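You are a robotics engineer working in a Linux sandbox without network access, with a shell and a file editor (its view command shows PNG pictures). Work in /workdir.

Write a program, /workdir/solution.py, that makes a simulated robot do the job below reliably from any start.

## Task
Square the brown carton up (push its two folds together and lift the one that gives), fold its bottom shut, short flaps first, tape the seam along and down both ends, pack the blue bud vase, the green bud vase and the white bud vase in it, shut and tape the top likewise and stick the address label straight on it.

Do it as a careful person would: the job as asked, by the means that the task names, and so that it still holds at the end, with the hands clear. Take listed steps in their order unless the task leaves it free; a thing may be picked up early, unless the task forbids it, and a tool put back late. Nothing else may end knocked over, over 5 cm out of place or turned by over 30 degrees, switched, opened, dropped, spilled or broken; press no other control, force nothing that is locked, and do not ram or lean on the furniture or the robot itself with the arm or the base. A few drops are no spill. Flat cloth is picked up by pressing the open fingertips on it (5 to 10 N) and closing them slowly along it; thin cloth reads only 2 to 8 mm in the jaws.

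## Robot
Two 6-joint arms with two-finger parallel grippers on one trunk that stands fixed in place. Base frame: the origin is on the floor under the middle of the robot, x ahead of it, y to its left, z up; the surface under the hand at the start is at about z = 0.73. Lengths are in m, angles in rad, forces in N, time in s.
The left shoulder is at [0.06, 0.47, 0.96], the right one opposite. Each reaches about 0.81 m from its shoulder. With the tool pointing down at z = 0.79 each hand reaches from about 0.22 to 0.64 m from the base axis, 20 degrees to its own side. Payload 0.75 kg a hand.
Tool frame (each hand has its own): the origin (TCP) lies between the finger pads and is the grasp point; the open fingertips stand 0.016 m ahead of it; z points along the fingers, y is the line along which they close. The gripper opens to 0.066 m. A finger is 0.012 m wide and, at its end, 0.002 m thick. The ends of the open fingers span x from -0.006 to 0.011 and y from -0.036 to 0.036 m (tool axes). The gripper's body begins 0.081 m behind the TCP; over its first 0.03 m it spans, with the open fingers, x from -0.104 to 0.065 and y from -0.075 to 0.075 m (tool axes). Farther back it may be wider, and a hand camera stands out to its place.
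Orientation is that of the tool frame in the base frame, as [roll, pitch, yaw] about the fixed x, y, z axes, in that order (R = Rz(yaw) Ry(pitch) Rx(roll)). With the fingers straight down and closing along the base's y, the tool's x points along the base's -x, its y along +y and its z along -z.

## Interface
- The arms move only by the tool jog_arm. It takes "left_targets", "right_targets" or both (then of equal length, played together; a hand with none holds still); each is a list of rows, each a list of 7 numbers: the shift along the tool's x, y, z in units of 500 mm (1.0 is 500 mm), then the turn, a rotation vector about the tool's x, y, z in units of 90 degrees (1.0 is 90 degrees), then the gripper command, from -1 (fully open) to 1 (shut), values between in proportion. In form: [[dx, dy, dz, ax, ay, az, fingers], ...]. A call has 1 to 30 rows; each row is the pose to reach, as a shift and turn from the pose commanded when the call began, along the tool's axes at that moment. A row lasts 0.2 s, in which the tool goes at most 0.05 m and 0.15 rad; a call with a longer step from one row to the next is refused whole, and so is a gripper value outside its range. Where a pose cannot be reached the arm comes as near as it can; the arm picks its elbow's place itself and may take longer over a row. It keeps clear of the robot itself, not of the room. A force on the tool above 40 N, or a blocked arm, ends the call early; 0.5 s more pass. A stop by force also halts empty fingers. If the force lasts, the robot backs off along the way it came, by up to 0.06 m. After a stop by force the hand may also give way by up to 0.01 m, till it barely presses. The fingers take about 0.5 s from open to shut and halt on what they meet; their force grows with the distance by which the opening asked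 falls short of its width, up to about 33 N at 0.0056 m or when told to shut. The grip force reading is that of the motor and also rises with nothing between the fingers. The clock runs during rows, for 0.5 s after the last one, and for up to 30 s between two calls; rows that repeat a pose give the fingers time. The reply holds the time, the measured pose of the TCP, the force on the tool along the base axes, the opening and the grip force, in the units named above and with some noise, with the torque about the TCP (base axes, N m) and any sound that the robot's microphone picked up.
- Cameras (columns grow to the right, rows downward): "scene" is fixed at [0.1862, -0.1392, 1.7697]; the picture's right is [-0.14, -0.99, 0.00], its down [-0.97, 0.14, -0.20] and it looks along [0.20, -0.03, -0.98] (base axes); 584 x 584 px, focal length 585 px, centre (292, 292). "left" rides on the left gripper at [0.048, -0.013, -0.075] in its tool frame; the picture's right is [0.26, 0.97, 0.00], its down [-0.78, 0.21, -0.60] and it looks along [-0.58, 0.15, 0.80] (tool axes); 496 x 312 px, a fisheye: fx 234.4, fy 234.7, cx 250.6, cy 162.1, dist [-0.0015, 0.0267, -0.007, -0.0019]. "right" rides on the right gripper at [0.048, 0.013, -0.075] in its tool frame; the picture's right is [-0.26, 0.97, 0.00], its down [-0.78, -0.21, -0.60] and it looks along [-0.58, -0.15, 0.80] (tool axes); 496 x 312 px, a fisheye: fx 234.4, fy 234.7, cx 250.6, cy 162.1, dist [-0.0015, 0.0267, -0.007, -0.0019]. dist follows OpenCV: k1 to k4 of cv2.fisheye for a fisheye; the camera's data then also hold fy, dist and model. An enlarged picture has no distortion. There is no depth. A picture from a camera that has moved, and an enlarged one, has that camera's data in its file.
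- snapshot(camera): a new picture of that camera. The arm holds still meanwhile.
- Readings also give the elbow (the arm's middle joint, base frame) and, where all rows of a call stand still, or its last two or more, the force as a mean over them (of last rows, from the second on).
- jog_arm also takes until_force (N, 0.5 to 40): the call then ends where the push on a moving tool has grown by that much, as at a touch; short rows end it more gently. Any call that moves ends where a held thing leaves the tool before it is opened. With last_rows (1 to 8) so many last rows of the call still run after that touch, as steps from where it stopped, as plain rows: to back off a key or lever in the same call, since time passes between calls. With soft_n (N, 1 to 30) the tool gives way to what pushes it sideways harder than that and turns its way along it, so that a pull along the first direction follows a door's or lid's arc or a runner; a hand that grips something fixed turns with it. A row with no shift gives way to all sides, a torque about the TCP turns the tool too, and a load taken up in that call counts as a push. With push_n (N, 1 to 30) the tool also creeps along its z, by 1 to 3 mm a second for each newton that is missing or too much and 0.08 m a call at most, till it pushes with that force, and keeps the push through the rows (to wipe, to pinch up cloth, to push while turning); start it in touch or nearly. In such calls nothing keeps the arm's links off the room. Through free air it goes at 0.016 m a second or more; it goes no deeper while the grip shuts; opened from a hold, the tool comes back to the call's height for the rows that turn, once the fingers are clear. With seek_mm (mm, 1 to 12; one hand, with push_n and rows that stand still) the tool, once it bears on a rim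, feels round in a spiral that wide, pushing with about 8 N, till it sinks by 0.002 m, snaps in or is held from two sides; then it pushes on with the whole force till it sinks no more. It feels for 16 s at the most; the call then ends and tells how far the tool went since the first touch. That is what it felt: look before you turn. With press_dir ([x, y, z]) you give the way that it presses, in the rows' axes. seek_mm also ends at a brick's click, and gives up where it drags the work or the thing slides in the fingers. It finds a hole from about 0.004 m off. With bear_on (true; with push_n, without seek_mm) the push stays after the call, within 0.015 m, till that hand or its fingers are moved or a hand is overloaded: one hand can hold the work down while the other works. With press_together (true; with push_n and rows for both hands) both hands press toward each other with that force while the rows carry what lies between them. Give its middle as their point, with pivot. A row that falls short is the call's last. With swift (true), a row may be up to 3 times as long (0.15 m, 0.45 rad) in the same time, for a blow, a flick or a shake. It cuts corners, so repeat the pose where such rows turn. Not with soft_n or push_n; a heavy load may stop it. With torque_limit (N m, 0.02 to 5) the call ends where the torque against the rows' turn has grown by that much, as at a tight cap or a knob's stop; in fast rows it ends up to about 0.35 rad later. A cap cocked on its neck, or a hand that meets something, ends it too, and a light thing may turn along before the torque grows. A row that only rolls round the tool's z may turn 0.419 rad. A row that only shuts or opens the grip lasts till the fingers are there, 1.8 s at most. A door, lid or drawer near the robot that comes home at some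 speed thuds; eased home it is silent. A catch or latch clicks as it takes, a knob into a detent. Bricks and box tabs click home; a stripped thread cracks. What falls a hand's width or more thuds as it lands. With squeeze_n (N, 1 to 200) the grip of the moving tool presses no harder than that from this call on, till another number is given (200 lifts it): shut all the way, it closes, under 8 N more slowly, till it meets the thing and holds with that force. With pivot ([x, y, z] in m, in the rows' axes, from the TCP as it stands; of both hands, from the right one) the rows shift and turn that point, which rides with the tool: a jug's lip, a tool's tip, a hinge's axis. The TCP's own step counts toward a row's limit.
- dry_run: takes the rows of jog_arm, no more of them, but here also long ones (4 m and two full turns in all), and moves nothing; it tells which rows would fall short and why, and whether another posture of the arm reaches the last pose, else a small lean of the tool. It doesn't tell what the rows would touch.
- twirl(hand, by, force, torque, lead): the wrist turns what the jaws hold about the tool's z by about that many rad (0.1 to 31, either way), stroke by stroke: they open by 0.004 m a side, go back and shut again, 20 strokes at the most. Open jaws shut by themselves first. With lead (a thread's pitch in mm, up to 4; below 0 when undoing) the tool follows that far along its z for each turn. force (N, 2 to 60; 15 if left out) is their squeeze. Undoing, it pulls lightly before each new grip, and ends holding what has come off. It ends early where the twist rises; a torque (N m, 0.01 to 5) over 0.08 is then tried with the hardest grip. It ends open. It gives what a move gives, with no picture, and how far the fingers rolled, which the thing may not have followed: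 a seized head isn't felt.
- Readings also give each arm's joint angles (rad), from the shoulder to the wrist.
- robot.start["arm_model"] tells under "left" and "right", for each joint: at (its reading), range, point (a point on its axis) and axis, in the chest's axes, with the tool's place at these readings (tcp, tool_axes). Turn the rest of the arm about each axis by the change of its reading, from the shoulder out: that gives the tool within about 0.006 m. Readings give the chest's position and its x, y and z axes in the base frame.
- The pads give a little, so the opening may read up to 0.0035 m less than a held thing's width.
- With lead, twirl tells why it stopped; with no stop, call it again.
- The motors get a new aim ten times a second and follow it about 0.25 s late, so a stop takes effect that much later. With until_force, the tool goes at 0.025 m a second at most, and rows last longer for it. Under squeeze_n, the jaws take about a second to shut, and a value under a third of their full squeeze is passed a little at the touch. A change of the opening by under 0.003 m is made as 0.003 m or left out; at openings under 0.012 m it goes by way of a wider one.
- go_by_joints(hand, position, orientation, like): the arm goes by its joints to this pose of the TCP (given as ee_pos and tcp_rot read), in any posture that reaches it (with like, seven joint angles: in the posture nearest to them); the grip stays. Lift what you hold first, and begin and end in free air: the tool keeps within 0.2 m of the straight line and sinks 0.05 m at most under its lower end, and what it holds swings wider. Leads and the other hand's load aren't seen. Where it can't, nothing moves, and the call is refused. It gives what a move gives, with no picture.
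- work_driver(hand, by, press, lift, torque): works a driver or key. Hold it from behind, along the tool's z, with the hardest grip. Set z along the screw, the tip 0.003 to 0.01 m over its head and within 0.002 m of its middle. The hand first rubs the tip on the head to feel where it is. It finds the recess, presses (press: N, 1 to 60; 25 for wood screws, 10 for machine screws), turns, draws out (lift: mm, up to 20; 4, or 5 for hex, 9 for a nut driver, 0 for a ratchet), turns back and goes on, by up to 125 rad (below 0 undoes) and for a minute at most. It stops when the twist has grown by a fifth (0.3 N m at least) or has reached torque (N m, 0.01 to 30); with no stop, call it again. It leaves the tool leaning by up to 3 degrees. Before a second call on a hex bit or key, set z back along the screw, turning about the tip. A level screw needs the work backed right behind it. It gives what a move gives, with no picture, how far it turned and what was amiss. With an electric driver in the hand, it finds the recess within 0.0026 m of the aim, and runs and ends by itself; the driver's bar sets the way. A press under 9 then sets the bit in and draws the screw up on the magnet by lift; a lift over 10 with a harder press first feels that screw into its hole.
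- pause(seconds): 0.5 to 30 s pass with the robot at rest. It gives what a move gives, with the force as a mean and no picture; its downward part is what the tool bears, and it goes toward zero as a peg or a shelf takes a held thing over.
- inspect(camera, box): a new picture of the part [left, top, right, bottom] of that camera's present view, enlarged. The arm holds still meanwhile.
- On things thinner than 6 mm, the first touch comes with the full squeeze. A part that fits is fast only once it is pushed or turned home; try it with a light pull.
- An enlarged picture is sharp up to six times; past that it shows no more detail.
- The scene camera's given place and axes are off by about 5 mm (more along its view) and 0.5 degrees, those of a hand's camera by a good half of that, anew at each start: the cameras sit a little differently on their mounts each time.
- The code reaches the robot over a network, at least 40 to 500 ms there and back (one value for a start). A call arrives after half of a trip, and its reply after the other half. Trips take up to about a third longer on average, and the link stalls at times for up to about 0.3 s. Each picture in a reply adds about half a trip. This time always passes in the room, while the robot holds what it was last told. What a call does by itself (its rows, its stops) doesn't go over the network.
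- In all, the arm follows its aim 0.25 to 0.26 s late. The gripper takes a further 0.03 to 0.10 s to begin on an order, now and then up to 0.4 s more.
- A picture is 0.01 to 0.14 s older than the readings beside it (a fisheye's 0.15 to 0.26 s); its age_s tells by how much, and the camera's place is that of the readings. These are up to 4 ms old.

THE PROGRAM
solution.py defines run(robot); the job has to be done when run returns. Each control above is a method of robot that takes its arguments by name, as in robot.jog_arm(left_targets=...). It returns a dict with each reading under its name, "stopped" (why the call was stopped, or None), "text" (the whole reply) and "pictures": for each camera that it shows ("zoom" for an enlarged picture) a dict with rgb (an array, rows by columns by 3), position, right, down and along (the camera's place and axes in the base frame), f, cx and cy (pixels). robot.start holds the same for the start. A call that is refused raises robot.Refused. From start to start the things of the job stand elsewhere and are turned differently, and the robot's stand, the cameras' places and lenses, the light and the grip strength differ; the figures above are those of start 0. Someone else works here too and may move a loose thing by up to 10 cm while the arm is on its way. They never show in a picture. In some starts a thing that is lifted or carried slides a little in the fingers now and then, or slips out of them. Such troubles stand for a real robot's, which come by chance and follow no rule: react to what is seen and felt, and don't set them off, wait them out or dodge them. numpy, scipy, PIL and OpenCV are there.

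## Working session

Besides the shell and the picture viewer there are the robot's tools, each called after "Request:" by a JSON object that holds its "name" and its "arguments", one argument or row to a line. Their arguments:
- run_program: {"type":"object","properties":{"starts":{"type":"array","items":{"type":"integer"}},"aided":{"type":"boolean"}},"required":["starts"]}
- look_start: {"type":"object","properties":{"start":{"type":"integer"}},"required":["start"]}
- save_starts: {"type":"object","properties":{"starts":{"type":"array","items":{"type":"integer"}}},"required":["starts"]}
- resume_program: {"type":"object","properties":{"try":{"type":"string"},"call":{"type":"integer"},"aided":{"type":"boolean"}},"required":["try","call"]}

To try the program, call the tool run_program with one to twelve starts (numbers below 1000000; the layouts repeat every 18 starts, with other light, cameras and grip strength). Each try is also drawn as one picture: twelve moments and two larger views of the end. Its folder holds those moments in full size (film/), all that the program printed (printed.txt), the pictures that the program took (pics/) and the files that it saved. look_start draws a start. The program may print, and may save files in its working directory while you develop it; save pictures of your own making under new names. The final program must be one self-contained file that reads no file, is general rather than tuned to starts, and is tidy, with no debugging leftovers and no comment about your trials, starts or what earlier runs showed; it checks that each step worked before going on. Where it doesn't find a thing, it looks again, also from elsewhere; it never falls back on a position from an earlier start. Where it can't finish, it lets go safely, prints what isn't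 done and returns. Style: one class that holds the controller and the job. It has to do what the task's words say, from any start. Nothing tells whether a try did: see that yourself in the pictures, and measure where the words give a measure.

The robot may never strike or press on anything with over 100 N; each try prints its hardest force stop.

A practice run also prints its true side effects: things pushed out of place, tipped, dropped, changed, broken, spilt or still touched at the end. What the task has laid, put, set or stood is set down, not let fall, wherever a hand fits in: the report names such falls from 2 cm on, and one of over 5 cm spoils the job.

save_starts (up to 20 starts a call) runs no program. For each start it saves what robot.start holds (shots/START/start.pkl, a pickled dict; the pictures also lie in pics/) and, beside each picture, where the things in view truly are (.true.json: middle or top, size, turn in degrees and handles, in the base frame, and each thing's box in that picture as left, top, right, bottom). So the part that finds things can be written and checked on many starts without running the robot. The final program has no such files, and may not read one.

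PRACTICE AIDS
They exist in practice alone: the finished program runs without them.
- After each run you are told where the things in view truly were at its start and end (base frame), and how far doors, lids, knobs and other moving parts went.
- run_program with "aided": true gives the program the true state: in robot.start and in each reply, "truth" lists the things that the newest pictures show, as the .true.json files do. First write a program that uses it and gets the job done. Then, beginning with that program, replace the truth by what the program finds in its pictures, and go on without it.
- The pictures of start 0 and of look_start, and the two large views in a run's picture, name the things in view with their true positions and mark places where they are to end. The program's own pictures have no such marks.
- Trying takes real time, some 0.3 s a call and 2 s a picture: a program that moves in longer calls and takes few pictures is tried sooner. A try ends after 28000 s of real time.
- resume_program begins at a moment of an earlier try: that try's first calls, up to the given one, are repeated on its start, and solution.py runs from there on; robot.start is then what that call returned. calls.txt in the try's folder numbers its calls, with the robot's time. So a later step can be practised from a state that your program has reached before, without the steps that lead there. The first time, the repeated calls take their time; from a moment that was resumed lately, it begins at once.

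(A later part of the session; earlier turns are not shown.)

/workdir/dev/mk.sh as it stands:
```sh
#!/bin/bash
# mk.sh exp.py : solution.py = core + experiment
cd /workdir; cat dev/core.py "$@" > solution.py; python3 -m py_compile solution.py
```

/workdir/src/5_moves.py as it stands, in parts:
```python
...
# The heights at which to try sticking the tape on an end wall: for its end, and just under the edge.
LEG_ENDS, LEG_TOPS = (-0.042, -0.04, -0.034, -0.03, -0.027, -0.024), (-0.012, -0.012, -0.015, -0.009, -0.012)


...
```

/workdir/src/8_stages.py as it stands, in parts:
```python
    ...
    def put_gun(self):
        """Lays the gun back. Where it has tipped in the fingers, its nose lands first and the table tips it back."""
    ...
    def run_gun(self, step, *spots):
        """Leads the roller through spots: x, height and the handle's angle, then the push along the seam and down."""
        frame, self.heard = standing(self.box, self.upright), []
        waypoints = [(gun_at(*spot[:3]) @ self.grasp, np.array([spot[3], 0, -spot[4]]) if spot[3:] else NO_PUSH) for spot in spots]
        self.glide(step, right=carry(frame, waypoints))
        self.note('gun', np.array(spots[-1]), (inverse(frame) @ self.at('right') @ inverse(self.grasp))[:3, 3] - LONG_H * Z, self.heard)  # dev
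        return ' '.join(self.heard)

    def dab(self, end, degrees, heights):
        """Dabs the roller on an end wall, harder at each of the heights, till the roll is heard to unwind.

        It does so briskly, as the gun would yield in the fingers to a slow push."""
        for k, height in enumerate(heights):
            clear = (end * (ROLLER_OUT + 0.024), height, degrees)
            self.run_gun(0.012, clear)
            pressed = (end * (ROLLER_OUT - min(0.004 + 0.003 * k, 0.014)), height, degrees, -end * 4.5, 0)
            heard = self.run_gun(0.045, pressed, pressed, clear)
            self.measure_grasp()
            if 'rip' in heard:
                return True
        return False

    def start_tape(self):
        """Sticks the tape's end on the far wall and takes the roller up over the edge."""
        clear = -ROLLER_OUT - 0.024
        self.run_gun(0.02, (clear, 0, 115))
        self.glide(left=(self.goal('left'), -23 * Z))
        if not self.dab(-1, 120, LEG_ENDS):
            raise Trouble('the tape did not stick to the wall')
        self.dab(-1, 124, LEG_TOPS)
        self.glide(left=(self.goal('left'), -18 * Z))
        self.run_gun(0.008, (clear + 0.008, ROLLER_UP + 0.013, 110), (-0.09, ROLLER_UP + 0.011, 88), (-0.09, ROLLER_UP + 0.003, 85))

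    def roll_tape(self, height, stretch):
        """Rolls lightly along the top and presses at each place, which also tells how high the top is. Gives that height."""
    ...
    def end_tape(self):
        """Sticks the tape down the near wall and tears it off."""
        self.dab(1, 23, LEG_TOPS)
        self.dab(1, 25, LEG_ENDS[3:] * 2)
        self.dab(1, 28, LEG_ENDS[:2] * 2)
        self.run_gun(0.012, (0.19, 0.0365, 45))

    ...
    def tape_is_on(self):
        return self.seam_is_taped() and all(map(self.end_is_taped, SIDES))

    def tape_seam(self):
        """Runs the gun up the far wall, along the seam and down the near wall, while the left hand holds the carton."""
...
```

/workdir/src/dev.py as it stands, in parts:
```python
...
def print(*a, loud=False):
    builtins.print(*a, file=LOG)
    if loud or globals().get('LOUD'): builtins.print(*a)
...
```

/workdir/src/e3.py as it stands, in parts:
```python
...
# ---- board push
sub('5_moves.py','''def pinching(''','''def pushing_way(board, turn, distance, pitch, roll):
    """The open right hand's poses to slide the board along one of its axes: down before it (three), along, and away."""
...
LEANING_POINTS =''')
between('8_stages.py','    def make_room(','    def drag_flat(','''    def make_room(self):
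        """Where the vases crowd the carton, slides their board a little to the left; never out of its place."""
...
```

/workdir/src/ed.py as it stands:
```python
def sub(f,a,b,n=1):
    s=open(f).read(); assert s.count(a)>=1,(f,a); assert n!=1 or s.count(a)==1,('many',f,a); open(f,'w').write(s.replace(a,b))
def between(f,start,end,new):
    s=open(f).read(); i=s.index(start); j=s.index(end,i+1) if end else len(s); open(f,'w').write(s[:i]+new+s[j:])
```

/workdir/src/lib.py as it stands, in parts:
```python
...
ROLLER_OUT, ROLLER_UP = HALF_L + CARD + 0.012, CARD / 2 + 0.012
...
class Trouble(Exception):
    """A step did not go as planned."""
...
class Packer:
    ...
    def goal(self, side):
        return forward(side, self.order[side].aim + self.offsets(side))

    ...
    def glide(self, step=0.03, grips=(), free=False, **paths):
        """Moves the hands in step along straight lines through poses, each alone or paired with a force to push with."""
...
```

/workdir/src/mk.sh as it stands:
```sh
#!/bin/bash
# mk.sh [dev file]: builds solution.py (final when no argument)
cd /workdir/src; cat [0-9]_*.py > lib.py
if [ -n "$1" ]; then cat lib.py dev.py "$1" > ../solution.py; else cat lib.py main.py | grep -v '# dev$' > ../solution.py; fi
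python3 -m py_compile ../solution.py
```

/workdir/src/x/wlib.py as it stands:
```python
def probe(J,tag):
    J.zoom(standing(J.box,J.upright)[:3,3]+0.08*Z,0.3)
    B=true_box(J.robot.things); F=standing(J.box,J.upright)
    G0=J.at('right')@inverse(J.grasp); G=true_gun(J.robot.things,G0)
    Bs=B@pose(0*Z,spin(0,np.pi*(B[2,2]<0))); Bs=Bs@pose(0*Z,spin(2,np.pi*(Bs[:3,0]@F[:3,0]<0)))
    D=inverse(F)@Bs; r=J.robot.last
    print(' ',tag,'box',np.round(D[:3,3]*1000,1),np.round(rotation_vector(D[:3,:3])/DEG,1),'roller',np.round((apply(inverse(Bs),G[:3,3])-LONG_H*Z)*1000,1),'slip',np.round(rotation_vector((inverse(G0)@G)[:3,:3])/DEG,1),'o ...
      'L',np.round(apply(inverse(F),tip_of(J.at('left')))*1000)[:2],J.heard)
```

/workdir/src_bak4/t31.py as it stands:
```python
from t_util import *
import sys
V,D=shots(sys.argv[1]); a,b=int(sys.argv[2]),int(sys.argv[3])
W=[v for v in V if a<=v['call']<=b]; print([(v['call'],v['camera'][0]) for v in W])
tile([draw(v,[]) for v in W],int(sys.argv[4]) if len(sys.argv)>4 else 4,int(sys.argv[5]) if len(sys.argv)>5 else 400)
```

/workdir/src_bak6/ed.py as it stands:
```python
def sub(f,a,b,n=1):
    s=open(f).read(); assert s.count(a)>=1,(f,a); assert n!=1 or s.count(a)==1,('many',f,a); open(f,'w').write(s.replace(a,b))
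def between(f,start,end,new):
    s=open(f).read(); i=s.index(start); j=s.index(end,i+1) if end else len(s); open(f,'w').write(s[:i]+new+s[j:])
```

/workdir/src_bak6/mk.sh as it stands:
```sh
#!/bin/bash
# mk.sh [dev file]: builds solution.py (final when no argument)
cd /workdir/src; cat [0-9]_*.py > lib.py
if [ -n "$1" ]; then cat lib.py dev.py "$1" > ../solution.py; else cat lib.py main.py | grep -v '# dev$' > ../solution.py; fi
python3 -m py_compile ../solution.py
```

```bash
cd /workdir; cat dev/sum.sh; for s in 4013 4015 4016 4017 4018 4020 4021 4022 4023; do echo == $s; grep -a "gun \[" runs/118_start$s/log.txt | awk '{print}' | grep -a -E "gun \[ *-?0\.1(1|2|0)[0-9]* +-0\.0|gun \[ *-?0\.1[34][0-9]* +-0\.0" | grep -a -v "\[\]$" | cut -c1-150 | tail -9; done 2>&1 | head -100
```

```text
#!/bin/bash
# sum.sh RUNPREFIX: compact per-start summary of taping and checks
for d in /workdir/runs/$1_start*; do f=$d/log.txt; [ -f $f ] || continue
echo "$(basename $d) grip $(grep -m1 '   handle' $f | awk '{print $3}') dabs $(grep -c '^   gun \[ *-\?0.14 ' $f) legs $(grep '    leg ' $f | awk '{s=$3; sub(/\.\..*/,"",s); printf "%d ",2+2*length(s)}') label $(grep 'label on' $f | tail -1 | sed 's/.*\[\(.*\)\].*/\1/' | tr -s ' ') hold $(grep '   hold' $f | sed 's/.*hold //' | tr -d ' \n')"
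done
== 4013
   gun [ -0.14   -0.012 124.   ] [-0.137  0.001 -0.014] ['heard: rip']
   gun [ 0.14  -0.012 23.   ] [ 0.135  0.003 -0.01 ] ['heard: rip']
   gun [ 0.14 -0.03 25.  ] [ 0.135  0.001 -0.03 ] ['heard: rip']
   gun [ 0.14  -0.042 28.   ] [ 0.134  0.004 -0.041] ['heard: rip']
   gun [ -0.14   -0.042 120.   ] [-0.136  0.001 -0.041] ['heard: rip, snap, rip']
   gun [ -0.14   -0.012 124.   ] [-0.137  0.001 -0.013] ['heard: rip']
   gun [ 0.14  -0.012 23.   ] [ 0.139  0.002 -0.01 ] ['heard: rip']
   gun [ 0.14 -0.03 25.  ] [ 0.137  0.003 -0.028] ['heard: rip']
   gun [ 0.14  -0.042 28.   ] [ 0.138  0.001 -0.036] ['heard: rip']
== 4015
   gun [ -0.14   -0.012 124.   ] [-0.137 -0.002 -0.014] ['heard: rip']
   gun [ 0.14  -0.012 23.   ] [ 0.137 -0.001 -0.012] ['heard: rip']
   gun [ 0.14 -0.03 25.  ] [ 0.137 -0.001 -0.027] ['heard: rip']
   gun [ 0.14  -0.042 28.   ] [ 0.136 -0.    -0.04 ] ['heard: rip']
   gun [ -0.14   -0.042 120.   ] [-0.136 -0.002 -0.041] ['heard: rip, snap, rip']
   gun [ -0.14   -0.012 124.   ] [-0.136 -0.001 -0.009] ['heard: rip']
   gun [ 0.14  -0.012 23.   ] [ 0.135  0.001 -0.009] ['heard: rip']
   gun [ 0.14 -0.03 25.  ] [ 0.135  0.003 -0.026] ['heard: rip']
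   gun [ 0.14  -0.042 28.   ] [ 0.135  0.001 -0.037] ['heard: rip']
== 4016
   gun [ -0.14   -0.012 124.   ] [-0.138 -0.    -0.013] ['heard: rip']
   gun [ 0.14  -0.012 23.   ] [ 0.136  0.003 -0.008] ['heard: rip']
   gun [ 0.14 -0.03 25.  ] [ 0.136  0.001 -0.027] ['heard: rip']
   gun [ 0.14  -0.042 28.   ] [ 0.136 -0.001 -0.038] ['heard: rip']
   gun [ -0.14   -0.042 120.   ] [-0.141 -0.    -0.042] ['heard: rip']
   gun [ -0.14   -0.012 124.   ] [-0.136 -0.001 -0.01 ] ['heard: snap, rip']
   gun [ 0.14  -0.012 23.   ] [ 0.136  0.002 -0.013] ['heard: rip']
   gun [ 0.14 -0.03 25.  ] [ 0.137  0.002 -0.025] ['heard: rip']
   gun [ 0.14  -0.042 28.   ] [ 0.139  0.003 -0.041] ['heard: rip']
== 4017
   gun [ -0.14   -0.012 124.   ] [-0.138 -0.    -0.01 ] ['heard: rip']
   gun [ 0.14  -0.012 23.   ] [ 0.137  0.002 -0.007] ['heard: rip']
   gun [ 0.14 -0.03 25.  ] [ 0.136  0.002 -0.025] ['heard: rip']
   gun [ 0.14  -0.042 28.   ] [ 0.136  0.002 -0.039] ['heard: rip']
   gun [ -0.14   -0.042 120.   ] [-0.138  0.    -0.041] ['heard: rip, snap, rip']
   gun [ -0.14   -0.012 124.   ] [-0.138  0.001 -0.011] ['heard: rip']
   gun [ 0.14  -0.012 23.   ] [ 0.137  0.001 -0.008] ['heard: rip']
   gun [ 0.14 -0.03 25.  ] [ 0.135 -0.    -0.026] ['heard: rip']
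   gun [ 0.14  -0.042 28.   ] [ 0.135  0.001 -0.037] ['heard: rip']
== 4018
   gun [ -0.14   -0.012 124.   ] [-0.138 -0.001 -0.011] ['heard: rip']
   gun [ 0.14  -0.012 23.   ] [ 0.135 -0.001 -0.007] ['heard: rip']
   gun [ 0.14 -0.03 25.  ] [ 0.135 -0.001 -0.026] ['heard: rip']
   gun [ 0.14  -0.042 28.   ] [ 0.136 -0.001 -0.037] ['heard: rip']
   gun [ -0.14   -0.042 120.   ] [-0.136 -0.    -0.041] ['heard: rip, snap, rip']
   gun [ -0.14   -0.012 124.   ] [-0.136  0.001 -0.01 ] ['heard: rip']
   gun [ 0.14  -0.012 23.   ] [ 0.136  0.    -0.008] ['heard: rip']
   gun [ 0.14 -0.03 25.  ] [ 0.135  0.002 -0.027] ['heard: rip']
   gun [ 0.14  -0.042 28.   ] [ 0.135  0.    -0.04 ] ['heard: rip']
== 4020
   gun [ -0.14   -0.042 120.   ] [-0.136  0.002 -0.04 ] ['heard: rip']
   gun [ -0.14   -0.012 124.   ] [-0.135  0.002 -0.013] ['heard: rip']
   gun [ 0.14  -0.012 23.   ] [ 0.133  0.003 -0.009] ['heard: rip']
   gun [ 0.14 -0.03 25.  ] [ 0.134  0.002 -0.026] ['heard: rip']
   gun [ 0.14  -0.042 28.   ] [ 0.134  0.002 -0.042] ['heard: rip']
   gun [ -0.14   -0.042 120.   ] [-0.139 -0.003 -0.04 ] ['heard: rip']
   gun [ -0.14   -0.012 124.   ] [-0.139 -0.002 -0.01 ] ['heard: snap, rip']
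   gun [ 0.14  -0.012 23.   ] [ 0.136  0.004 -0.005] ['heard: rip']
   gun [ 0.14  -0.042 28.   ] [ 0.137  0.    -0.039] ['heard: rip']
== 4021
   gun [ -0.14   -0.012 124.   ] [-0.138  0.001 -0.014] ['heard: rip']
   gun [ 0.14  -0.012 23.   ] [ 0.139 -0.001 -0.01 ] ['heard: rip']
   gun [ 0.14 -0.03 25.  ] [ 0.138 -0.002 -0.028] ['heard: rip']
   gun [ 0.14  -0.042 28.   ] [ 0.138 -0.    -0.04 ] ['heard: rip']
   gun [ -0.14   -0.042 120.   ] [-0.136 -0.001 -0.042] ['heard: rip, snap, rip']
   gun [ -0.14   -0.012 124.   ] [-0.135 -0.003 -0.013] ['heard: rip']
   gun [ 0.14  -0.012 23.   ] [ 0.136  0.001 -0.008] ['heard: rip']
   gun [ 0.14 -0.03 25.  ] [ 0.134  0.003 -0.028] ['heard: rip']
   gun [ 0.14  -0.042 28.   ] [ 0.134  0.001 -0.04 ] ['heard: rip']
== 4022
   gun [ -0.14  -0.04 120.  ] [-0.139  0.    -0.037] ['heard: rip']
   gun [ -0.14   -0.012 124.   ] [-0.139  0.004 -0.01 ] ['heard: rip']
   gun [ 0.14  -0.012 23.   ] [ 0.135  0.    -0.004] ['heard: rip']
   gun [ 0.14 -0.03 25.  ] [ 0.137  0.    -0.023] ['heard: rip']
   gun [ 0.14  -0.042 28.   ] [ 0.137 -0.    -0.035] ['heard: rip']
   gun [ -0.14   -0.042 120.   ] [-0.136  0.    -0.04 ] ['heard: rip']
   gun [ -0.14   -0.012 124.   ] [-0.137  0.002 -0.009] ['heard: snap, rip']
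   gun [ 0.14  -0.012 23.   ] [ 0.135  0.003 -0.006] ['heard: rip']
   gun [ 0.14  -0.042 28.   ] [ 0.138 -0.001 -0.039] ['heard: rip']
== 4023
   gun [ -0.14   -0.012 124.   ] [-0.137  0.    -0.012] ['heard: rip']
   gun [ 0.14  -0.012 23.   ] [ 0.137  0.001 -0.008] ['heard: rip']
   gun [ 0.14 -0.03 25.  ] [ 0.138  0.002 -0.026] ['heard: rip']
   gun [ 0.14  -0.042 28.   ] [ 0.138  0.001 -0.039] ['heard: rip']
   gun [ -0.14   -0.042 120.   ] [-0.138  0.    -0.042] ['heard: rip, snap, rip']
   gun [ -0.14   -0.012 124.   ] [-0.138 -0.    -0.011] ['heard: rip']
   gun [ 0.14  -0.012 23.   ] [ 0.135 -0.    -0.009] ['heard: rip']
   gun [ 0.14 -0.03 25.  ] [ 0.136  0.001 -0.027] ['heard: rip']
   gun [ 0.14  -0.042 28.   ] [ 0.136 -0.    -0.039] ['heard: rip']
```

```bash
cd /workdir; dev/sum.sh 118; grep -a "    leg " runs/118_start4020/log.txt runs/118_start4022/log.txt | cut -c1-170; grep -n "def legs" -A16 src/dev.py
```

```text
118_start4012 grip 24.7 dabs 23 legs 50 6  label  hold 
118_start4013 grip 33.1 dabs 22 legs 54 58 58 58  label  1.301 -1.605 -1.013 hold 
118_start4014 grip 27.3 dabs 11 legs 58 58  label  hold 
118_start4015 grip 33.1 dabs 22 legs 58 58 58 58  label  2.879 -1.347 1.281 hold 
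118_start4016 grip 32.5 dabs 22 legs 58 44 58 58  label 1.324 0.146 0.992 hold 
118_start4017 grip 32.8 dabs 22 legs 58 58 58 58  label  4.414 -1.612 0.804 hold 
118_start4018 grip 33.3 dabs 22 legs 58 58 58 58  label  4.071 -1.82 0.795 hold 
118_start4019 grip 33.1 dabs 13 legs 58 58  label  hold 
118_start4020 grip 33.0 dabs 32 legs 54 58 58 58  label  3.903 -2.136 1.344 hold 
118_start4021 grip 33.0 dabs 22 legs 58 58 58 58  label -1.172 -3.726 1.272 hold 
118_start4022 grip 32.7 dabs 34 legs 54 58 58 28  label  4.791 -2.145 1.181 hold 
118_start4023 grip 25.5 dabs 22 legs 54 58 58 58  label  4.585 -1.513 1.228 hold 
runs/118_start4020/log.txt:    leg left ##########################.. (4mm + 2mm each)
runs/118_start4020/log.txt:    leg right ################.########### (4mm + 2mm each)
runs/118_start4020/log.txt:    leg left ############################ (4mm + 2mm each)
runs/118_start4020/log.txt:    leg right ######################.##### (4mm + 2mm each)
runs/118_start4022/log.txt:    leg left ##########################.. (4mm + 2mm each)
runs/118_start4022/log.txt:    leg right ############################ (4mm + 2mm each)
runs/118_start4022/log.txt:    leg left ############################ (4mm + 2mm each)
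runs/118_start4022/log.txt:    leg right ###########.#..#####........ (4mm + 2mm each)
123:    def legs(self, views, frame, side):
124-        for view in views:
125-            v = self.true(view)[0]; d = np.arange(0.004, 0.06, 0.002); spots = grid([-SIGN[side] * (HALF_L + CARD)], [0], LONG_H - d)
126-            middle, *sides = (np.log(colours_at(v, apply(frame, spots + y * Y))) for y in (0.012, -0.04, 0.04))
127-            print('    leg', side, ''.join('#' if c > 0.1 else '.' for c in np.minimum(*(norm(middle - s) for s in sides))), '(4mm + 2mm each)')
128-            yield view
129-    def rep(self, tag=''):
130-        r = self.robot.last
131-        print(' ', tag, *[f"{s[0]} {tip_of(self.at(s))} e{np.round((self.at(s) - self.goal(s))[:3, 3] * 1000).astype(int)} F{np.round(r[s + '_force']).astype(int)}" for s in SIDES])
132-    def see(self, tag='', at=(0.39, -0.2, 0.82), half=0.22):
133-        self.tag = tag; self.zoom(np.array(at), half); B = true_box(self.robot.things)
134-        print(f' [{self.robot.time:.0f}] {tag}:', self.flaps(), '' if B is None else f'box {B[:3, 3]} yaw {bearing(B[:3, 0]) / DEG:.1f} z {B[:3, 2].round(2)}')
135-        return B
136-
137-
138-def run(robot):
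139-    job = Dev(robot, globals().get('STATE'))
```

```bash
cd /workdir; grep -a -n "MARK\|    leg " runs/118_start4022/log.txt | cut -c1-80 | tail -8; grep -n "snapshot" runs/118_start4022/calls.txt | awk -F: '$1>880 && $1<1000' | cut -c1-100 | tail -14; cat src/t31.py
```

```text
138:MARK m9 call 588 t 942.8
149:MARK m10 call 638 t 1012.1
164:MARK m11 call 702 t 1105.2
175:MARK m12 call 760 t 1236.8
246:    leg left ############################ (4mm + 2mm each)
247:    leg right ###########.#..#####........ (4mm + 2mm each)
249:MARK m13 call 907 t 1533.7
265:MARK m14 call 1022 t 1740.0
881:881 1480.2 s snapshot
897:897 1518.2 s snapshot
903:903 1527.6 s snapshot
910:910 1536.3 s snapshot
916:916 1543.7 s snapshot
920:920 1549.2 s snapshot
938:938 1581.3 s snapshot
943:943 1588.6 s snapshot
948:948 1595.0 s snapshot
952:952 1601.0 s snapshot
970:970 1629.6 s snapshot
from t_util import *
import sys
V,D=light(sys.argv[1]); a,b=int(sys.argv[2]),int(sys.argv[3])
cams=sys.argv[6] if len(sys.argv)>6 else 'lrsz'
W=[v for v in V if a<=v['call']<=b and v['camera'][0] in cams]; print([(v['call'],v['camera'][0]) for v in W])
tile([draw(v,[]) for v in W],int(sys.argv[4]) if len(sys.argv)>4 else 4,int(sys.argv[5]) if len(sys.argv)>5 else 400)
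```

```bash
cd /workdir/src; python3 t31.py 118_start4022 890 905 2 640
```

```text
[(893, 's'), (897, 'l'), (903, 'r')]
```

View /workdir/view/a.png

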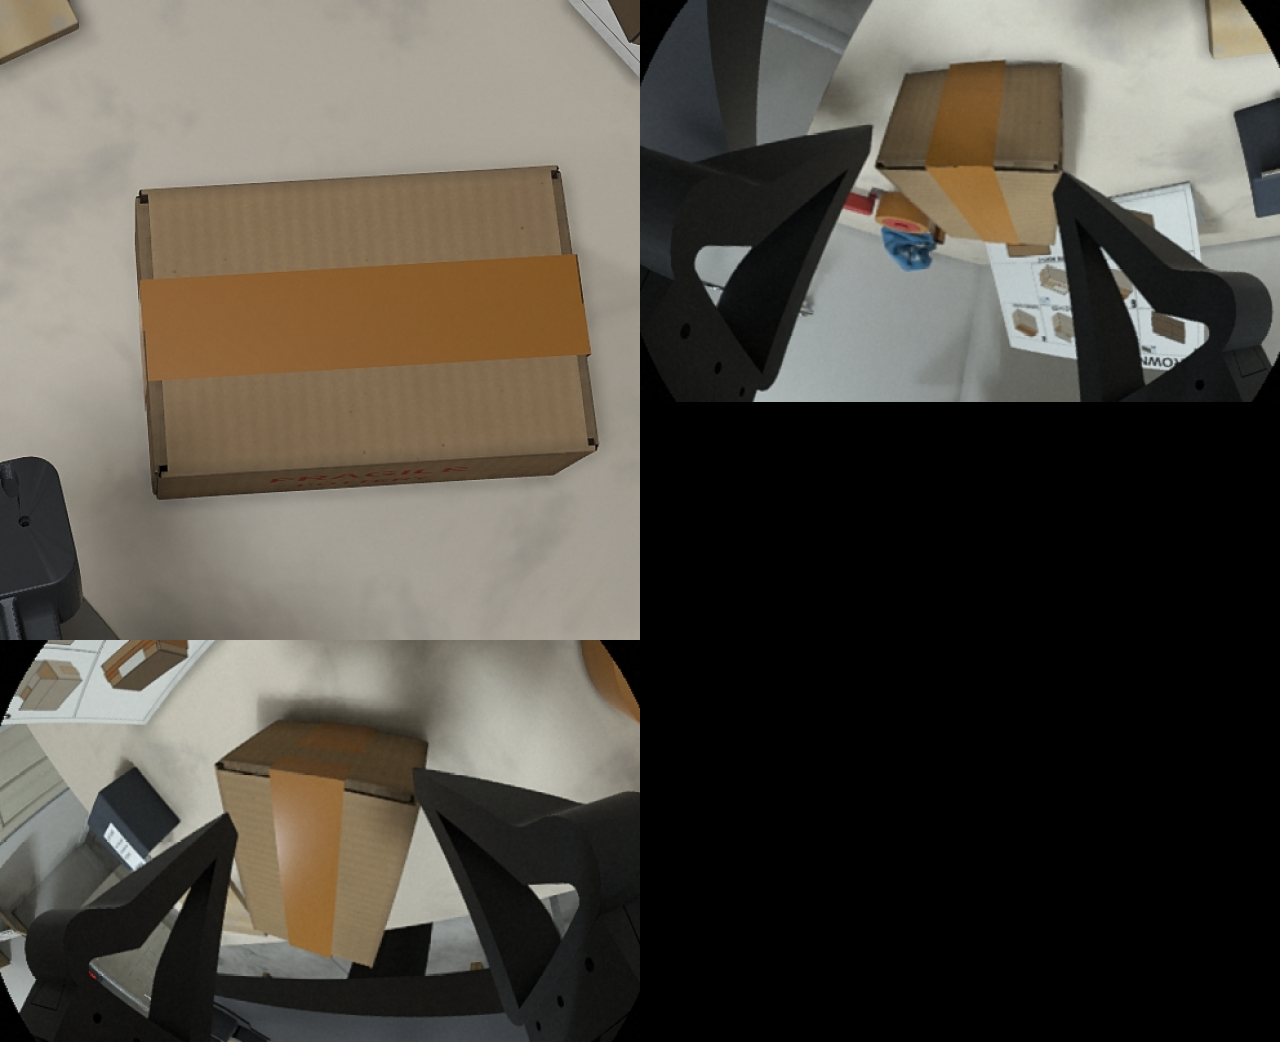

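```bash
cd /workdir/src; grep -a "MARK wall" ../runs/119_start4022/log.txt; cp -r ../src ../src_bak7 2>/dev/null; python3 - <<'EOF'
from ed import *
sub('8_stages.py','''        """Dabs the roller on an end wall, harder at each of the heights, till the roll is heard to unwind.

        It does so briskly, as the gun would yield in the fingers to a slow push."""''','''        """Dabs the roller on an end wall, harder at each of the heights, till the roll is heard to unwind.

        It does so briskly, as the gun would yield in the fingers to a slow push. Gives what was heard."""''')
sub('8_stages.py','''            if 'rip' in heard:
                return True
        return False
''','''            if 'rip' in heard:
                return heard
        return ''
''')
sub('8_stages.py','''        if not self.dab(-1, 120, LEG_ENDS):
            raise Trouble('the tape did not stick to the wall')
        self.dab(-1, 124, LEG_TOPS)
''','''        for heights in (LEG_STARTS, LEG_STARTS[2:], LEG_STARTS[3:]):
            if not self.dab(-1, 120, heights):
                raise Trouble('the tape did not stick to the wall')
            if 'snap' not in self.dab(-1, 124, LEG_TOPS):
                break
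''')
sub('8_stages.py','''        self.dab(1, 25, LEG_ENDS[3:] * 2)
        self.dab(1, 28, LEG_ENDS[:2] * 2)
''','''        self.dab(1, 25, LEG_MIDDLES)
        self.dab(1, 28, LEG_ENDS)
''')
sub('5_moves.py','''LEG_ENDS, LEG_TOPS = (-0.042, -0.04, -0.034, -0.03, -0.027, -0.024), (-0.012, -0.012, -0.015, -0.009, -0.012)
''','''LEG_STARTS, LEG_TOPS = (-0.039, -0.038, -0.035, -0.031, -0.027, -0.024), (-0.012, -0.012, -0.015, -0.009, -0.012)
LEG_MIDDLES, LEG_ENDS = (-0.03, -0.032, -0.028, -0.03), (-0.042, -0.04, -0.042, -0.04)
''')
EOF
cat x/wlib.py - > x/w13.py <<'EOF'
STATE='119_start4022/wall'
LEG_STARTS=(-0.048,)+LEG_STARTS[1:]
def experiment(J):
    J.reach=lambda *a,**k: None
    J.tape_seam(); del J.reach; J.put_gun(); print(J.tape_is_on())
EOF
./mk.sh x/w13.py; sed -n 268,290p 5_moves.py
```

```text
MARK wall call 806 t 1312.8
GUN_GRASP, GUN_OPENING = pose([-0.185, 0.0335, -0.009], tool(0, 51, 180)), 0.053
GUN_POINTS = np.vstack([drum(GUN_HUB, (0.055, -0.028), (0.055, 0.028))[::2], grid((0.012, -0.03), (-0.012, 0.03), (-0.028, 0.028)),
                        grid((-0.2, -0.25, -0.3), (0.022, 0.045), (-0.015, 0.015))])
# Where the roller's axis is when it touches an end wall or the top.
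ROLLER_OUT, ROLLER_UP = HALF_L + CARD + 0.012, CARD / 2 + 0.012
# The heights at which to try sticking the tape on an end wall: for its end, and just under the edge.
LEG_STARTS, LEG_TOPS = (-0.039, -0.038, -0.035, -0.031, -0.027, -0.024), (-0.012, -0.012, -0.015, -0.009, -0.012)
LEG_MIDDLES, LEG_ENDS = (-0.03, -0.032, -0.028, -0.03), (-0.042, -0.04, -0.042, -0.04)


def gun_at(x, height, degrees, y=0.0):
    """The upright gun, its roller so high above the long hinges and its handle so far above the way ahead."""
    nose = -np.cos(degrees * DEG) * X - np.sin(degrees * DEG) * Z
    return pose([x, y, LONG_H + height], np.column_stack([nose, np.cross(Y, nose), Y]))


TAPE_WAY = [gun_at(-0.135, 0.05, 100, 0.06), gun_at(-0.14, LEG_ENDS[0], 122), gun_at(-0.1, 0.014, 85), gun_at(-0.04, 0.014, 85),
            gun_at(0.02, 0.014, 83), gun_at(0.06, 0.014, 70), gun_at(0.1, 0.014, 55), gun_at(0.14, LEG_ENDS[0], 28)]
CARTON_ROOM = np.vstack([grid(np.linspace(-0.105, 0.105, 7), (-half, half), [height - LONG_H])
                         for half, height in ((0.07, 0.004), (0.08, 0.04), (0.1, 0.075))])
WORK_POSES = {'left': [[spreading('left', 18), spreading('left', -28)],
                       [folding_short('left', 0, 0.03), folding_short('left', 95)],
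                       [folding_long('left', -10, 0.02), folding_long('left', 90), holding_down(TWO_TIPS, 0, 0), holding_aside(-0.028)],
```

Request:
{"name": "resume_program", "arguments": {
  "try": "119_start4022",
  "call": 46,
  "aided": true
}}

```text
start 4022: the program ran to its end; ended at 58 s after 1 calls; force stops 0; side effects: none; picture: runs/120_start4022/film.png
truly, at the start (base frame, m): brown carton middle [0.401, -0.127, 0.732], turned -82.0 degrees; bud vase middle [0.348, 0.215, 0.777], turned 75.0 degrees; brown carton inside top [0.359, -0.133, 0.798], turned -82.0 degrees; bud vase middle [0.331, 0.12, 0.777], turned 75.0 degrees; bud vase middle [0.42, 0.15, 0.777], turned 75.0 degrees; address label middle [0.538, 0.106, 0.805], turned -89.0 degrees; brown carton left bottom flap middle [0.319, -0.103, 0.738], turned to 0.0 degrees (shut 90.0, open 0.0); brown carton front bottom flap middle [0.321, -0.138, 0.732], turned to 0.0 degrees (shut 90.0, open 0.0); vase board middle [0.377, 0.157, 0.736], turned -105.0 degrees; brown carton left wall middle [0.396, -0.092, 0.738], turned to 2.0 degrees (shut 90.0, open 0.0); brown carton back bottom flap middle [0.339, -0.267, 0.74], turned to 0.0 degrees (shut 90.0, open 0.0); brown carton left top flap middle [0.473, -0.081, 0.738], turned to 0.0 degrees (shut 90.0, open 0.0); brown carton front top flap middle [0.482, -0.115, 0.732], turned to 0.0 degrees (shut 90.0, open 0.0); brown carton back wall middle [0.42, -0.255, 0.74], turned to 178.0 degrees (shut 90.0, open 0.0); label feeder middle [0.57, 0.106, 0.767], turned -89.0 degrees; brown carton back top flap middle [0.5, -0.244, 0.74], turned to 0.0 degrees (shut 90.0, open 0.0)
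truly, at the end (base frame, m): brown carton middle [0.401, -0.127, 0.732], turned -82.0 degrees; bud vase middle [0.348, 0.215, 0.777], turned 75.0 degrees; brown carton inside top [0.359, -0.133, 0.798], turned -82.0 degrees; bud vase middle [0.331, 0.12, 0.777], turned 75.0 degrees; bud vase middle [0.42, 0.15, 0.777], turned 75.0 degrees; address label middle [0.538, 0.106, 0.805], turned -89.0 degrees; brown carton right bottom flap middle [0.348, -0.301, 0.734], turned to -0.0 degrees (shut 90.0, open 0.0); brown carton back bottom flap middle [0.339, -0.267, 0.74], turned to 0.0 degrees (shut 90.0, open 0.0); brown carton right wall middle [0.425, -0.29, 0.734], turned to 2.0 degrees (shut 90.0, open 0.0); brown carton back wall middle [0.42, -0.255, 0.74], turned to 178.0 degrees (shut 90.0, open 0.0); red tape gun middle [0.424, -0.506, 0.759], turned 9.0 degrees; brown carton right top flap middle [0.501, -0.279, 0.734], turned to -0.0 degrees (shut 90.0, open 0.0); brown carton back top flap middle [0.5, -0.244, 0.74], turned to 0.0 degrees (shut 90.0, open 0.0); brown carton front bottom flap middle [0.321, -0.138, 0.732], turned to 0.0 degrees (shut 90.0, open 0.0); brown carton left bottom flap middle [0.319, -0.103, 0.738], turned to 0.0 degrees (shut 90.0, open 0.0); brown carton left wall middle [0.396, -0.092, 0.738], turned to 2.0 degrees (shut 90.0, open 0.0)
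truly, parts that move: brown carton left bottom flap turns from 90 (shut) to 0 (open) degrees: 0 at the start, 0 to 0 on the way, 0 at the end; brown carton front bottom flap turns from 90 (shut) to 0 (open) degrees: 0 at the start, 0 to 0 on the way, 0 at the end; brown carton left wall turns from 90 (shut) to 0 (open) degrees: 2 at the start, 2 to 2 on the way, 2 at the end; brown carton back bottom flap turns from 90 (shut) to 0 (open) degrees: 0 at the start, 0 to 0 on the way, 0 at the end; brown carton left top flap turns from 90 (shut) to 0 (open) degrees: 0 at the start, 0 to 0 on the way, 0 at the end; brown carton front top flap turns from 90 (shut) to 0 (open) degrees: 0 at the start, 0 to 0 on the way, 0 at the end; brown carton back wall turns from 90 (shut) to 0 (open) degrees: 178 at the start, 178 to 178 on the way, 178 at the end; brown carton back top flap turns from 90 (shut) to 0 (open) degrees: 0 at the start, 0 to 0 on the way, 0 at the end
Traceback (most recent call last):
  File "solution.py", line 2491, in run
    try: experiment(job)
         ~~~~~~~~~~^^^^^
  File "solution.py", line 2507, in experiment
    J.tape_seam(); del J.reach; J.put_gun(); print(J.tape_is_on())
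    ~~~~~~~~~~~^^
  File "solution.py", line 1948, in tape_seam
    frame = self.follow_box()
  File "solution.py", line 1586, in follow_box
    raise Trouble('the carton has been moved')
<run_path>.Trouble: the carton has been moved

end 0 calls 807 real 1 step 12 MB 154
```

```bash
cd /workdir; sed -n '1,3p;44,48p;804,808p' runs/119_start4022/calls.txt; wc -l runs/119_start4022/calls.txt
```

```text
1 1.1 s pause
2 2.8 s go_by_joints
3 4.7 s go_by_joints
44 55.5 s pause
45 55.7 s snapshot
46 58.1 s go_by_joints
47 59.2 s pause
48 59.3 s snapshot
804 1311.5 s pause
805 1311.6 s snapshot
806 1312.8 s pause
807 1314.7 s jog_arm
808 1315.7 s jog_arm
883 runs/119_start4022/calls.txt
```

Request:
{"name": "resume_program", "arguments": {
  "try": "119_start4022",
  "call": 806,
  "aided": true
}}

```text
start 4022: the program ran to its end; ended at 1340 s after 29 calls; force stops 0; side effects: parcel back top is still touched; parcel front top is still touched; parcel gun is still touched; picture: runs/121_start4022/film.png
truly, at the start (base frame, m): brown carton middle [0.401, -0.127, 0.732], turned -82.0 degrees; bud vase middle [0.348, 0.215, 0.777], turned 75.0 degrees; brown carton inside top [0.359, -0.133, 0.798], turned -82.0 degrees; bud vase middle [0.331, 0.12, 0.777], turned 75.0 degrees; bud vase middle [0.42, 0.15, 0.777], turned 75.0 degrees; address label middle [0.538, 0.106, 0.805], turned -89.0 degrees; brown carton left bottom flap middle [0.319, -0.103, 0.738], turned to 0.0 degrees (shut 90.0, open 0.0); brown carton front bottom flap middle [0.321, -0.138, 0.732], turned to 0.0 degrees (shut 90.0, open 0.0); vase board middle [0.377, 0.157, 0.736], turned -105.0 degrees; brown carton left wall middle [0.396, -0.092, 0.738], turned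 to 2.0 degrees (shut 90.0, open 0.0); brown carton back bottom flap middle [0.339, -0.267, 0.74], turned to 0.0 degrees (shut 90.0, open 0.0); brown carton left top flap middle [0.473, -0.081, 0.738], turned to 0.0 degrees (shut 90.0, open 0.0); brown carton front top flap middle [0.482, -0.115, 0.732], turned to 0.0 degrees (shut 90.0, open 0.0); brown carton back wall middle [0.42, -0.255, 0.74], turned to 178.0 degrees (shut 90.0, open 0.0); label feeder middle [0.57, 0.106, 0.767], turned -89.0 degrees; brown carton back top flap middle [0.5, -0.244, 0.74], turned to 0.0 degrees (shut 90.0, open 0.0)
truly, at the end (base frame, m): brown carton middle [0.446, -0.118, 0.78], turned -40.0 degrees; bud vase middle [0.441, -0.155, 0.77], turned 59.0 degrees; bud vase middle [0.39, -0.159, 0.77], turned -49.0 degrees; address label middle [0.538, 0.106, 0.805], turned -89.0 degrees; brown carton left top flap middle [0.351, -0.125, 0.824], turned to 90.0 degrees (shut 90.0, open 0.0); brown carton front top flap middle [0.425, -0.143, 0.828], turned to 90.4 degrees (shut 90.0, open 0.0); brown carton back top flap middle [0.382, -0.195, 0.828], turned to 90.4 degrees (shut 90.0, open 0.0); red tape gun middle [0.605, -0.338, 0.9], turned 137.0 degrees; brown carton left wall middle [0.325, -0.103, 0.78], turned to 89.5 degrees (shut 90.0, open 0.0); brown carton back wall middle [0.36, -0.221, 0.78], turned to 90.5 degrees (shut 90.0, open 0.0); brown carton right top flap middle [0.455, -0.214, 0.824], turned to 90.0 degrees (shut 90.0, open 0.0); brown carton right wall middle [0.481, -0.235, 0.78], turned to 89.5 degrees (shut 90.0, open 0.0); leaflet middle [0.734, -0.25, 0.863], turned -93.0 degrees; vase board middle [0.377, 0.157, 0.736], turned -105.0 degrees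; label feeder middle [0.57, 0.106, 0.767], turned -89.0 degrees
truly, parts that move: brown carton left bottom flap turns from 90 (shut) to 0 (open) degrees: 0 at the start, 0 to 89.7 on the way, 89.7 at the end; brown carton front bottom flap turns from 90 (shut) to 0 (open) degrees: 0 at the start, 0 to 90 on the way, 90 at the end; brown carton left wall turns from 90 (shut) to 0 (open) degrees: 2 at the start, 2 to 89.5 on the way, 89.5 at the end; brown carton back bottom flap turns from 90 (shut) to 0 (open) degrees: 0 at the start, 0 to 90 on the way, 90 at the end; brown carton left top flap turns from 90 (shut) to 0 (open) degrees: 0 at the start, 0 to 90 on the way, 90 at the end; brown carton front top flap turns from 90 (shut) to 0 (open) degrees: 0 at the start, -13.2 to 90.4 on the way, 90.4 at the end; brown carton back wall turns from 90 (shut) to 0 (open) degrees: 178 at the start, 90.5 to 178 on the way, 90.5 at the end; brown carton back top flap turns from 90 (shut) to 0 (open) degrees: 0 at the start, -9.4 to 90.4 on the way, 90.4 at the end
Traceback (most recent call last):
  File "solution.py", line 2491, in run
    try: experiment(job)
         ~~~~~~~~~~^^^^^
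  File "solution.py", line 2507, in experiment
    J.tape_seam(); del J.reach; J.put_gun(); print(J.tape_is_on())
    ~~~~~~~~~~~^^
  File "solution.py", line 1951, in tape_seam
    self.start_tape()
    ~~~~~~~~~~~~~~~^^
  File "solution.py", line 1894, in start_tape
    raise Trouble('the tape did not stick to the wall')
<run_path>.Trouble: the tape did not stick to the wall

end 1339.8 calls 835 real 31 step 12 MB 153
```

```bash
cd /workdir; grep -a "heard\|leg\|True\|False\|TROUBLE" runs/121_start4022/log.txt | cut -c1-150
```

```text
   gun [ -0.14   -0.048 120.   ] [-0.135 -0.001 -0.047] ['heard: rip']
   >> 817 ['heard: snap, rip']
   gun [ -0.14   -0.012 124.   ] [-0.139  0.002 -0.009] ['heard: snap, rip']
```

```bash
cd /workdir/src; python3 - <<'EOF'
from ed import *
between('8_stages.py','''    def start_tape(self):''','''    def roll_tape(''','''    def start_tape(self):
        """Sticks the tape's end on the far wall and takes the roller up over the edge.

        Where the end has caught too low and the tape snaps on its way up, it is torn off and started higher."""
        clear = -ROLLER_OUT - 0.024
        self.glide(left=(self.goal('left'), -23 * Z))
        for heights in (LEG_STARTS, LEG_STARTS[2:], LEG_STARTS[3:]):
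            self.run_gun(0.02, (clear, 0, 115))
            if not self.dab(-1, 120, heights):
                raise Trouble('the tape did not stick to the wall')
            if 'snap' not in self.dab(-1, 124, LEG_TOPS):
                break
            self.run_gun(0.012, (clear - 0.02, 0.075, 105))
        self.glide(left=(self.goal('left'), -18 * Z))
        self.run_gun(0.008, (clear + 0.008, ROLLER_UP + 0.013, 110), (-0.09, ROLLER_UP + 0.011, 88), (-0.09, ROLLER_UP + 0.003, 85))

''')
EOF
sed -n '/def start_tape/,/def roll_tape/p' 8_stages.py | tail -5; ./mk.sh x/w13.py
```

```text
            self.run_gun(0.012, (clear - 0.02, 0.075, 105))
        self.glide(left=(self.goal('left'), -18 * Z))
        self.run_gun(0.008, (clear + 0.008, ROLLER_UP + 0.013, 110), (-0.09, ROLLER_UP + 0.011, 88), (-0.09, ROLLER_UP + 0.003, 85))

    def roll_tape(self, height, stretch):
```

Request:
{"name": "resume_program", "arguments": {
  "try": "119_start4022",
  "call": 806,
  "aided": true
}}

```text
start 4022: the program ran to its end; ended at 1460 s after 103 calls; force stops 0; side effects: none; picture: runs/122_start4022/film.png
truly, at the start (base frame, m): brown carton middle [0.401, -0.127, 0.732], turned -82.0 degrees; bud vase middle [0.348, 0.215, 0.777], turned 75.0 degrees; brown carton inside top [0.359, -0.133, 0.798], turned -82.0 degrees; bud vase middle [0.331, 0.12, 0.777], turned 75.0 degrees; bud vase middle [0.42, 0.15, 0.777], turned 75.0 degrees; address label middle [0.538, 0.106, 0.805], turned -89.0 degrees; brown carton left bottom flap middle [0.319, -0.103, 0.738], turned to 0.0 degrees (shut 90.0, open 0.0); brown carton front bottom flap middle [0.321, -0.138, 0.732], turned to 0.0 degrees (shut 90.0, open 0.0); vase board middle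 [0.377, 0.157, 0.736], turned -105.0 degrees; brown carton left wall middle [0.396, -0.092, 0.738], turned to 2.0 degrees (shut 90.0, open 0.0); brown carton back bottom flap middle [0.339, -0.267, 0.74], turned to 0.0 degrees (shut 90.0, open 0.0); brown carton left top flap middle [0.473, -0.081, 0.738], turned to 0.0 degrees (shut 90.0, open 0.0); brown carton front top flap middle [0.482, -0.115, 0.732], turned to 0.0 degrees (shut 90.0, open 0.0); brown carton back wall middle [0.42, -0.255, 0.74], turned to 178.0 degrees (shut 90.0, open 0.0); label feeder middle [0.57, 0.106, 0.767], turned -89.0 degrees; brown carton back top flap middle [0.5, -0.244, 0.74], turned to 0.0 degrees (shut 90.0, open 0.0)
truly, at the end (base frame, m): brown carton middle [0.45, -0.121, 0.78], turned -40.0 degrees; address label middle [0.538, 0.106, 0.805], turned -89.0 degrees; brown carton back top flap middle [0.386, -0.199, 0.828], turned to 90.1 degrees (shut 90.0, open 0.0); brown carton left top flap middle [0.355, -0.129, 0.824], turned to 90.0 degrees (shut 90.0, open 0.0); brown carton back wall middle [0.365, -0.224, 0.78], turned to 90.5 degrees (shut 90.0, open 0.0); brown carton left wall middle [0.329, -0.108, 0.78], turned to 89.5 degrees (shut 90.0, open 0.0); brown carton front top flap middle [0.429, -0.146, 0.828], turned to 90.4 degrees (shut 90.0, open 0.0); brown carton right top flap middle [0.46, -0.217, 0.824], turned to 90.0 degrees (shut 90.0, open 0.0); vase board middle [0.377, 0.157, 0.736], turned -105.0 degrees; brown carton left bottom flap middle [0.355, -0.129, 0.735], turned to 89.7 degrees (shut 90.0, open 0.0); brown carton right wall middle [0.486, -0.238, 0.78], turned to 89.5 degrees (shut 90.0, open 0.0); red tape gun middle [0.422, -0.511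, 0.759], turned 10.0 degrees
truly, parts that move: brown carton left bottom flap turns from 90 (shut) to 0 (open) degrees: 0 at the start, 0 to 89.7 on the way, 89.7 at the end; brown carton front bottom flap turns from 90 (shut) to 0 (open) degrees: 0 at the start, 0 to 0 on the way, 0 at the end; brown carton left wall turns from 90 (shut) to 0 (open) degrees: 2 at the start, 2 to 89.5 on the way, 89.5 at the end; brown carton back bottom flap turns from 90 (shut) to 0 (open) degrees: 0 at the start, 0 to 0 on the way, 0 at the end; brown carton left top flap turns from 90 (shut) to 0 (open) degrees: 0 at the start, 0 to 90 on the way, 90 at the end; brown carton front top flap turns from 90 (shut) to 0 (open) degrees: 0 at the start, 0 to 90.4 on the way, 90.4 at the end; brown carton back wall turns from 90 (shut) to 0 (open) degrees: 178 at the start, 90.5 to 178 on the way, 90.5 at the end; brown carton back top flap turns from 90 (shut) to 0 (open) degrees: 0 at the start, 0 to 90.4 on the way, 90.1 at the end
end 1460.2 calls 909 real 148 step 12 MB 156
```

```bash
cd /workdir; grep -a "heard\|leg\|True\|False\|TROUBLE" runs/122_start4022/log.txt | cut -c1-150
```

```text
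   gun [ -0.14   -0.048 120.   ] [-0.137  0.    -0.047] ['heard: rip']
   >> 817 ['heard: snap, rip']
   gun [ -0.14   -0.012 124.   ] [-0.139  0.002 -0.01 ] ['heard: snap, rip']
   >> 820 ['heard: snap']
   gun [ -0.16    0.075 105.   ] [-0.163 -0.001  0.074] ['heard: snap']
   gun [ -0.14   -0.031 120.   ] [-0.138  0.    -0.03 ] ['heard: rip']
   gun [ -0.14   -0.015 124.   ] [-0.138  0.002 -0.013] ['heard: rip']
   gun [-0.09   0.013 85.     0.     6.   ] [-0.091 -0.002  0.013] ['heard: rip']
   gun [-0.05   0.014 85.     0.     6.   ] [-0.049  0.003  0.012] ['heard: rip']
   gun [-0.01   0.013 85.     0.     6.   ] [-0.01   0.004  0.012] ['heard: rip']
   gun [ 0.022  0.012 82.    -0.281  8.   ] [0.022 0.002 0.011] ['heard: rip']
   gun [ 0.054  0.012 70.    -0.728  8.   ] [0.052 0.    0.011] ['heard: rip']
   gun [ 0.083  0.011 59.     0.     6.   ] [ 0.08  -0.     0.011] ['heard: rip']
   gun [ 0.14  -0.012 23.   ] [ 0.138 -0.002 -0.007] ['heard: rip']
   gun [ 0.14 -0.03 25.  ] [ 0.137 -0.001 -0.025] ['heard: rip']
   gun [ 0.14  -0.042 28.   ] [ 0.14   0.001 -0.037] ['heard: rip']
   >> 882 ['heard: snap']
   gun [ 0.19   0.036 45.   ] [ 0.186 -0.001  0.039] ['heard: snap']
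    leg left ############################ (4mm + 2mm each)
    leg right ############################ (4mm + 2mm each)
True
```

```bash
cd /workdir/src; python3 - <<'EOF'
from ed import *
sub('8_stages.py','''        for heights in (LEG_STARTS, LEG_STARTS[2:], LEG_STARTS[3:]):
            self.run_gun(0.02, (clear, 0, 115))
            if not self.dab(-1, 120, heights):''','''        for higher in (0, 0.003, 0.008):
            self.run_gun(0.02, (clear, 0, 115))
            if not self.dab(-1, 120, np.add(LEG_STARTS, higher)):''')
sub('5_moves.py','(-0.039, -0.038, -0.035, -0.031, -0.027, -0.024)','(-0.039, -0.038, -0.037, -0.033, -0.028, -0.024)')
EOF
./mk.sh x/all.py; OMP_NUM_THREADS=1 OPENBLAS_NUM_THREADS=1 python3 mock.py 0:3 2>&1 | tail -8; cat 9_job.py
```

```text
n 3 failed 0 time 15 {'arms': [-0.018, -0.018, -0.018], 'limit': [0.11, 0.117, 0.145], 'wrist': [0.191, 0.193, 0.199], 'elbow': [0.454, 0.463, 0.501], 'body': [0.039, 0.04, 0.043], 'easel': [0.048, 0.05, 0.059], 'vase': [0.006, 0.007, 0.013], 'feeder': [0.029, 0.029, 0.03], 'gun': [0.016, 0.019, 0.032], 'board': [0.004, 0.004, 0.004], 'carton': [0.006, 0.006, 0.006]}
    # ------------------------------------------------------------ the job

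    def square(self):
        if self.retrying:
            self.measure_tube()
        if abs(self.tube[3] - np.pi / 2) > 8 * DEG:
            self.make_room()
            self.drag_flat()
            self.open_carton()
            self.find_tube()
        if abs(self.tube[3] - np.pi / 2) > 8 * DEG:
            raise Trouble('the carton is not square')

    def stand(self):
        self.site = plan_work(self.obstacles(['carton']), self.edge)[0]
        self.note('site', self.site, min(work_margins(self.site, self.obstacles(['carton']), self.edge)))  # dev
        if self.retrying:
            self.find_carton(False)
        if not self.stands:
            self.stand_carton()
        self.find_box()

    def spread(self, lean=-6):
        self.place_box()
        if max(self.box[4 + FRONT], self.box[4 + BACK]) > lean * DEG:
            self.spread_flaps()
            self.find_box()

    def shut_short(self):
        self.spread(-1)
        self.fold_short_flaps()
        self.find_box()
        if min(self.box[4 + NEAR], self.box[4 + FAR]) < 76 * DEG:
            raise Trouble('a short flap stands too high')

    def shut_and_tape(self):
        self.place_box()
        if self.retrying and self.tape_is_on():
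            return
        self.fold_long_flaps()
        self.take_gun()
        self.tape_seam()
        self.put_gun()
        if not self.tape_is_on():
            raise Trouble('the tape does not cover the seam and both ends')

    def turn(self):
        if self.retrying:
            self.find_carton(True)
        if not self.upright:
            self.find_box()
            self.lay_down()
            self.find_tube()
        if not self.stands:
            self.stand_carton()
        self.find_box()

    def pack(self, colour):
        self.place_box()
        if not (self.retrying and self.is_packed(colour)):
            self.park()
            self.find_vases(list(self.vases))
            self.park()
            self.pack_vase(colour)
            if not self.is_packed(colour):
                raise Trouble(f'the {colour} vase was not seen in the carton')
        del self.vases[colour]
        self.blocks.pop(colour, None)

    def stick_label(self):
        if self.load['left'].name == 'label':
            self.find_box()
        else:
            self.place_box()
            if not self.retrying or self.label_turn() is None:
                self.take_label()
        if self.load['left'].name == 'label':
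            self.lay_label()
        self.smooth_label()
        self.find_box()
        turn = self.label_turn()
        if turn is None or turn > 5 * DEG:
            raise Trouble('the label does not lie straight on the carton')

    def return_gun(self):
        if self.gun_home is not None:
            self.take_gun()
            self.put_gun()
        self.park()

    def recover(self):
        """Takes the hands clear of the work and puts back what they hold."""
        for side in ('right', 'left'):
            now = self.goal(side)
            back = shifted(now, -0.04 * now[:3, 2] * (now[2, 2] > -0.77 and not self.load[side].name))
            for rise in (0.09, 0.05, 0.02) if now[2, 3] < 0.97 else ():
                try:
                    self.glide(0.015, **{side: [back, raised(back, rise)]})
                    break
                except Trouble:
                    continue
        for side in SIDES:
            if self.load[side].name == 'gun':
                self.put_gun()
            elif self.load[side].name in COLOURS:
                self.set_vase_down(side, self.vases[self.load[side].name])
        self.park()

    def attempt(self, name, step):
        """Does a step, and again after trouble. Tells whether it got done."""
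        troubles = Trouble, self.robot.Refused, ValueError
        for tries in range(4):
            self.retrying = tries > 0
            try:
                self.keep_watch()
                step()
                return True
            except troubles as trouble:
                print(f'Trouble with {name}: {trouble}.')
                for _ in range(2):
                    with suppress(*troubles):
                        self.recover()
                        break
        if self.load['left'].name == 'label':
            with suppress(*troubles):
                self.put_label_back()
        return False

    def steps(self):
        def shutting(end):
            return [(f'folding the short {end} flaps', self.shut_short), (f'shutting and taping the {end}', self.shut_and_tape)]

        return [('looking round', self.survey), ('squaring the carton', self.square), ('standing the carton', self.stand),
                ('spreading the bottom flaps', self.spread), *shutting('bottom'), ('turning the carton over', self.turn),
                ('spreading the top flaps', self.spread),
                *[(f'packing the {colour} vase', partial(self.pack, colour)) for colour in COLOURS],
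                *shutting('top'), ('sticking the label on', self.stick_label), ('laying the tape gun back', self.return_gun)]

    def work(self, first=0):
        steps = self.steps()
        for k, (name, step) in list(enumerate(steps))[first:]:
            if not self.attempt(name, step):
                print('Not done: ' + ', '.join(name for name, _ in steps[k:]) + '.')
                return
        print('The carton is packed, taped and labelled.')
```

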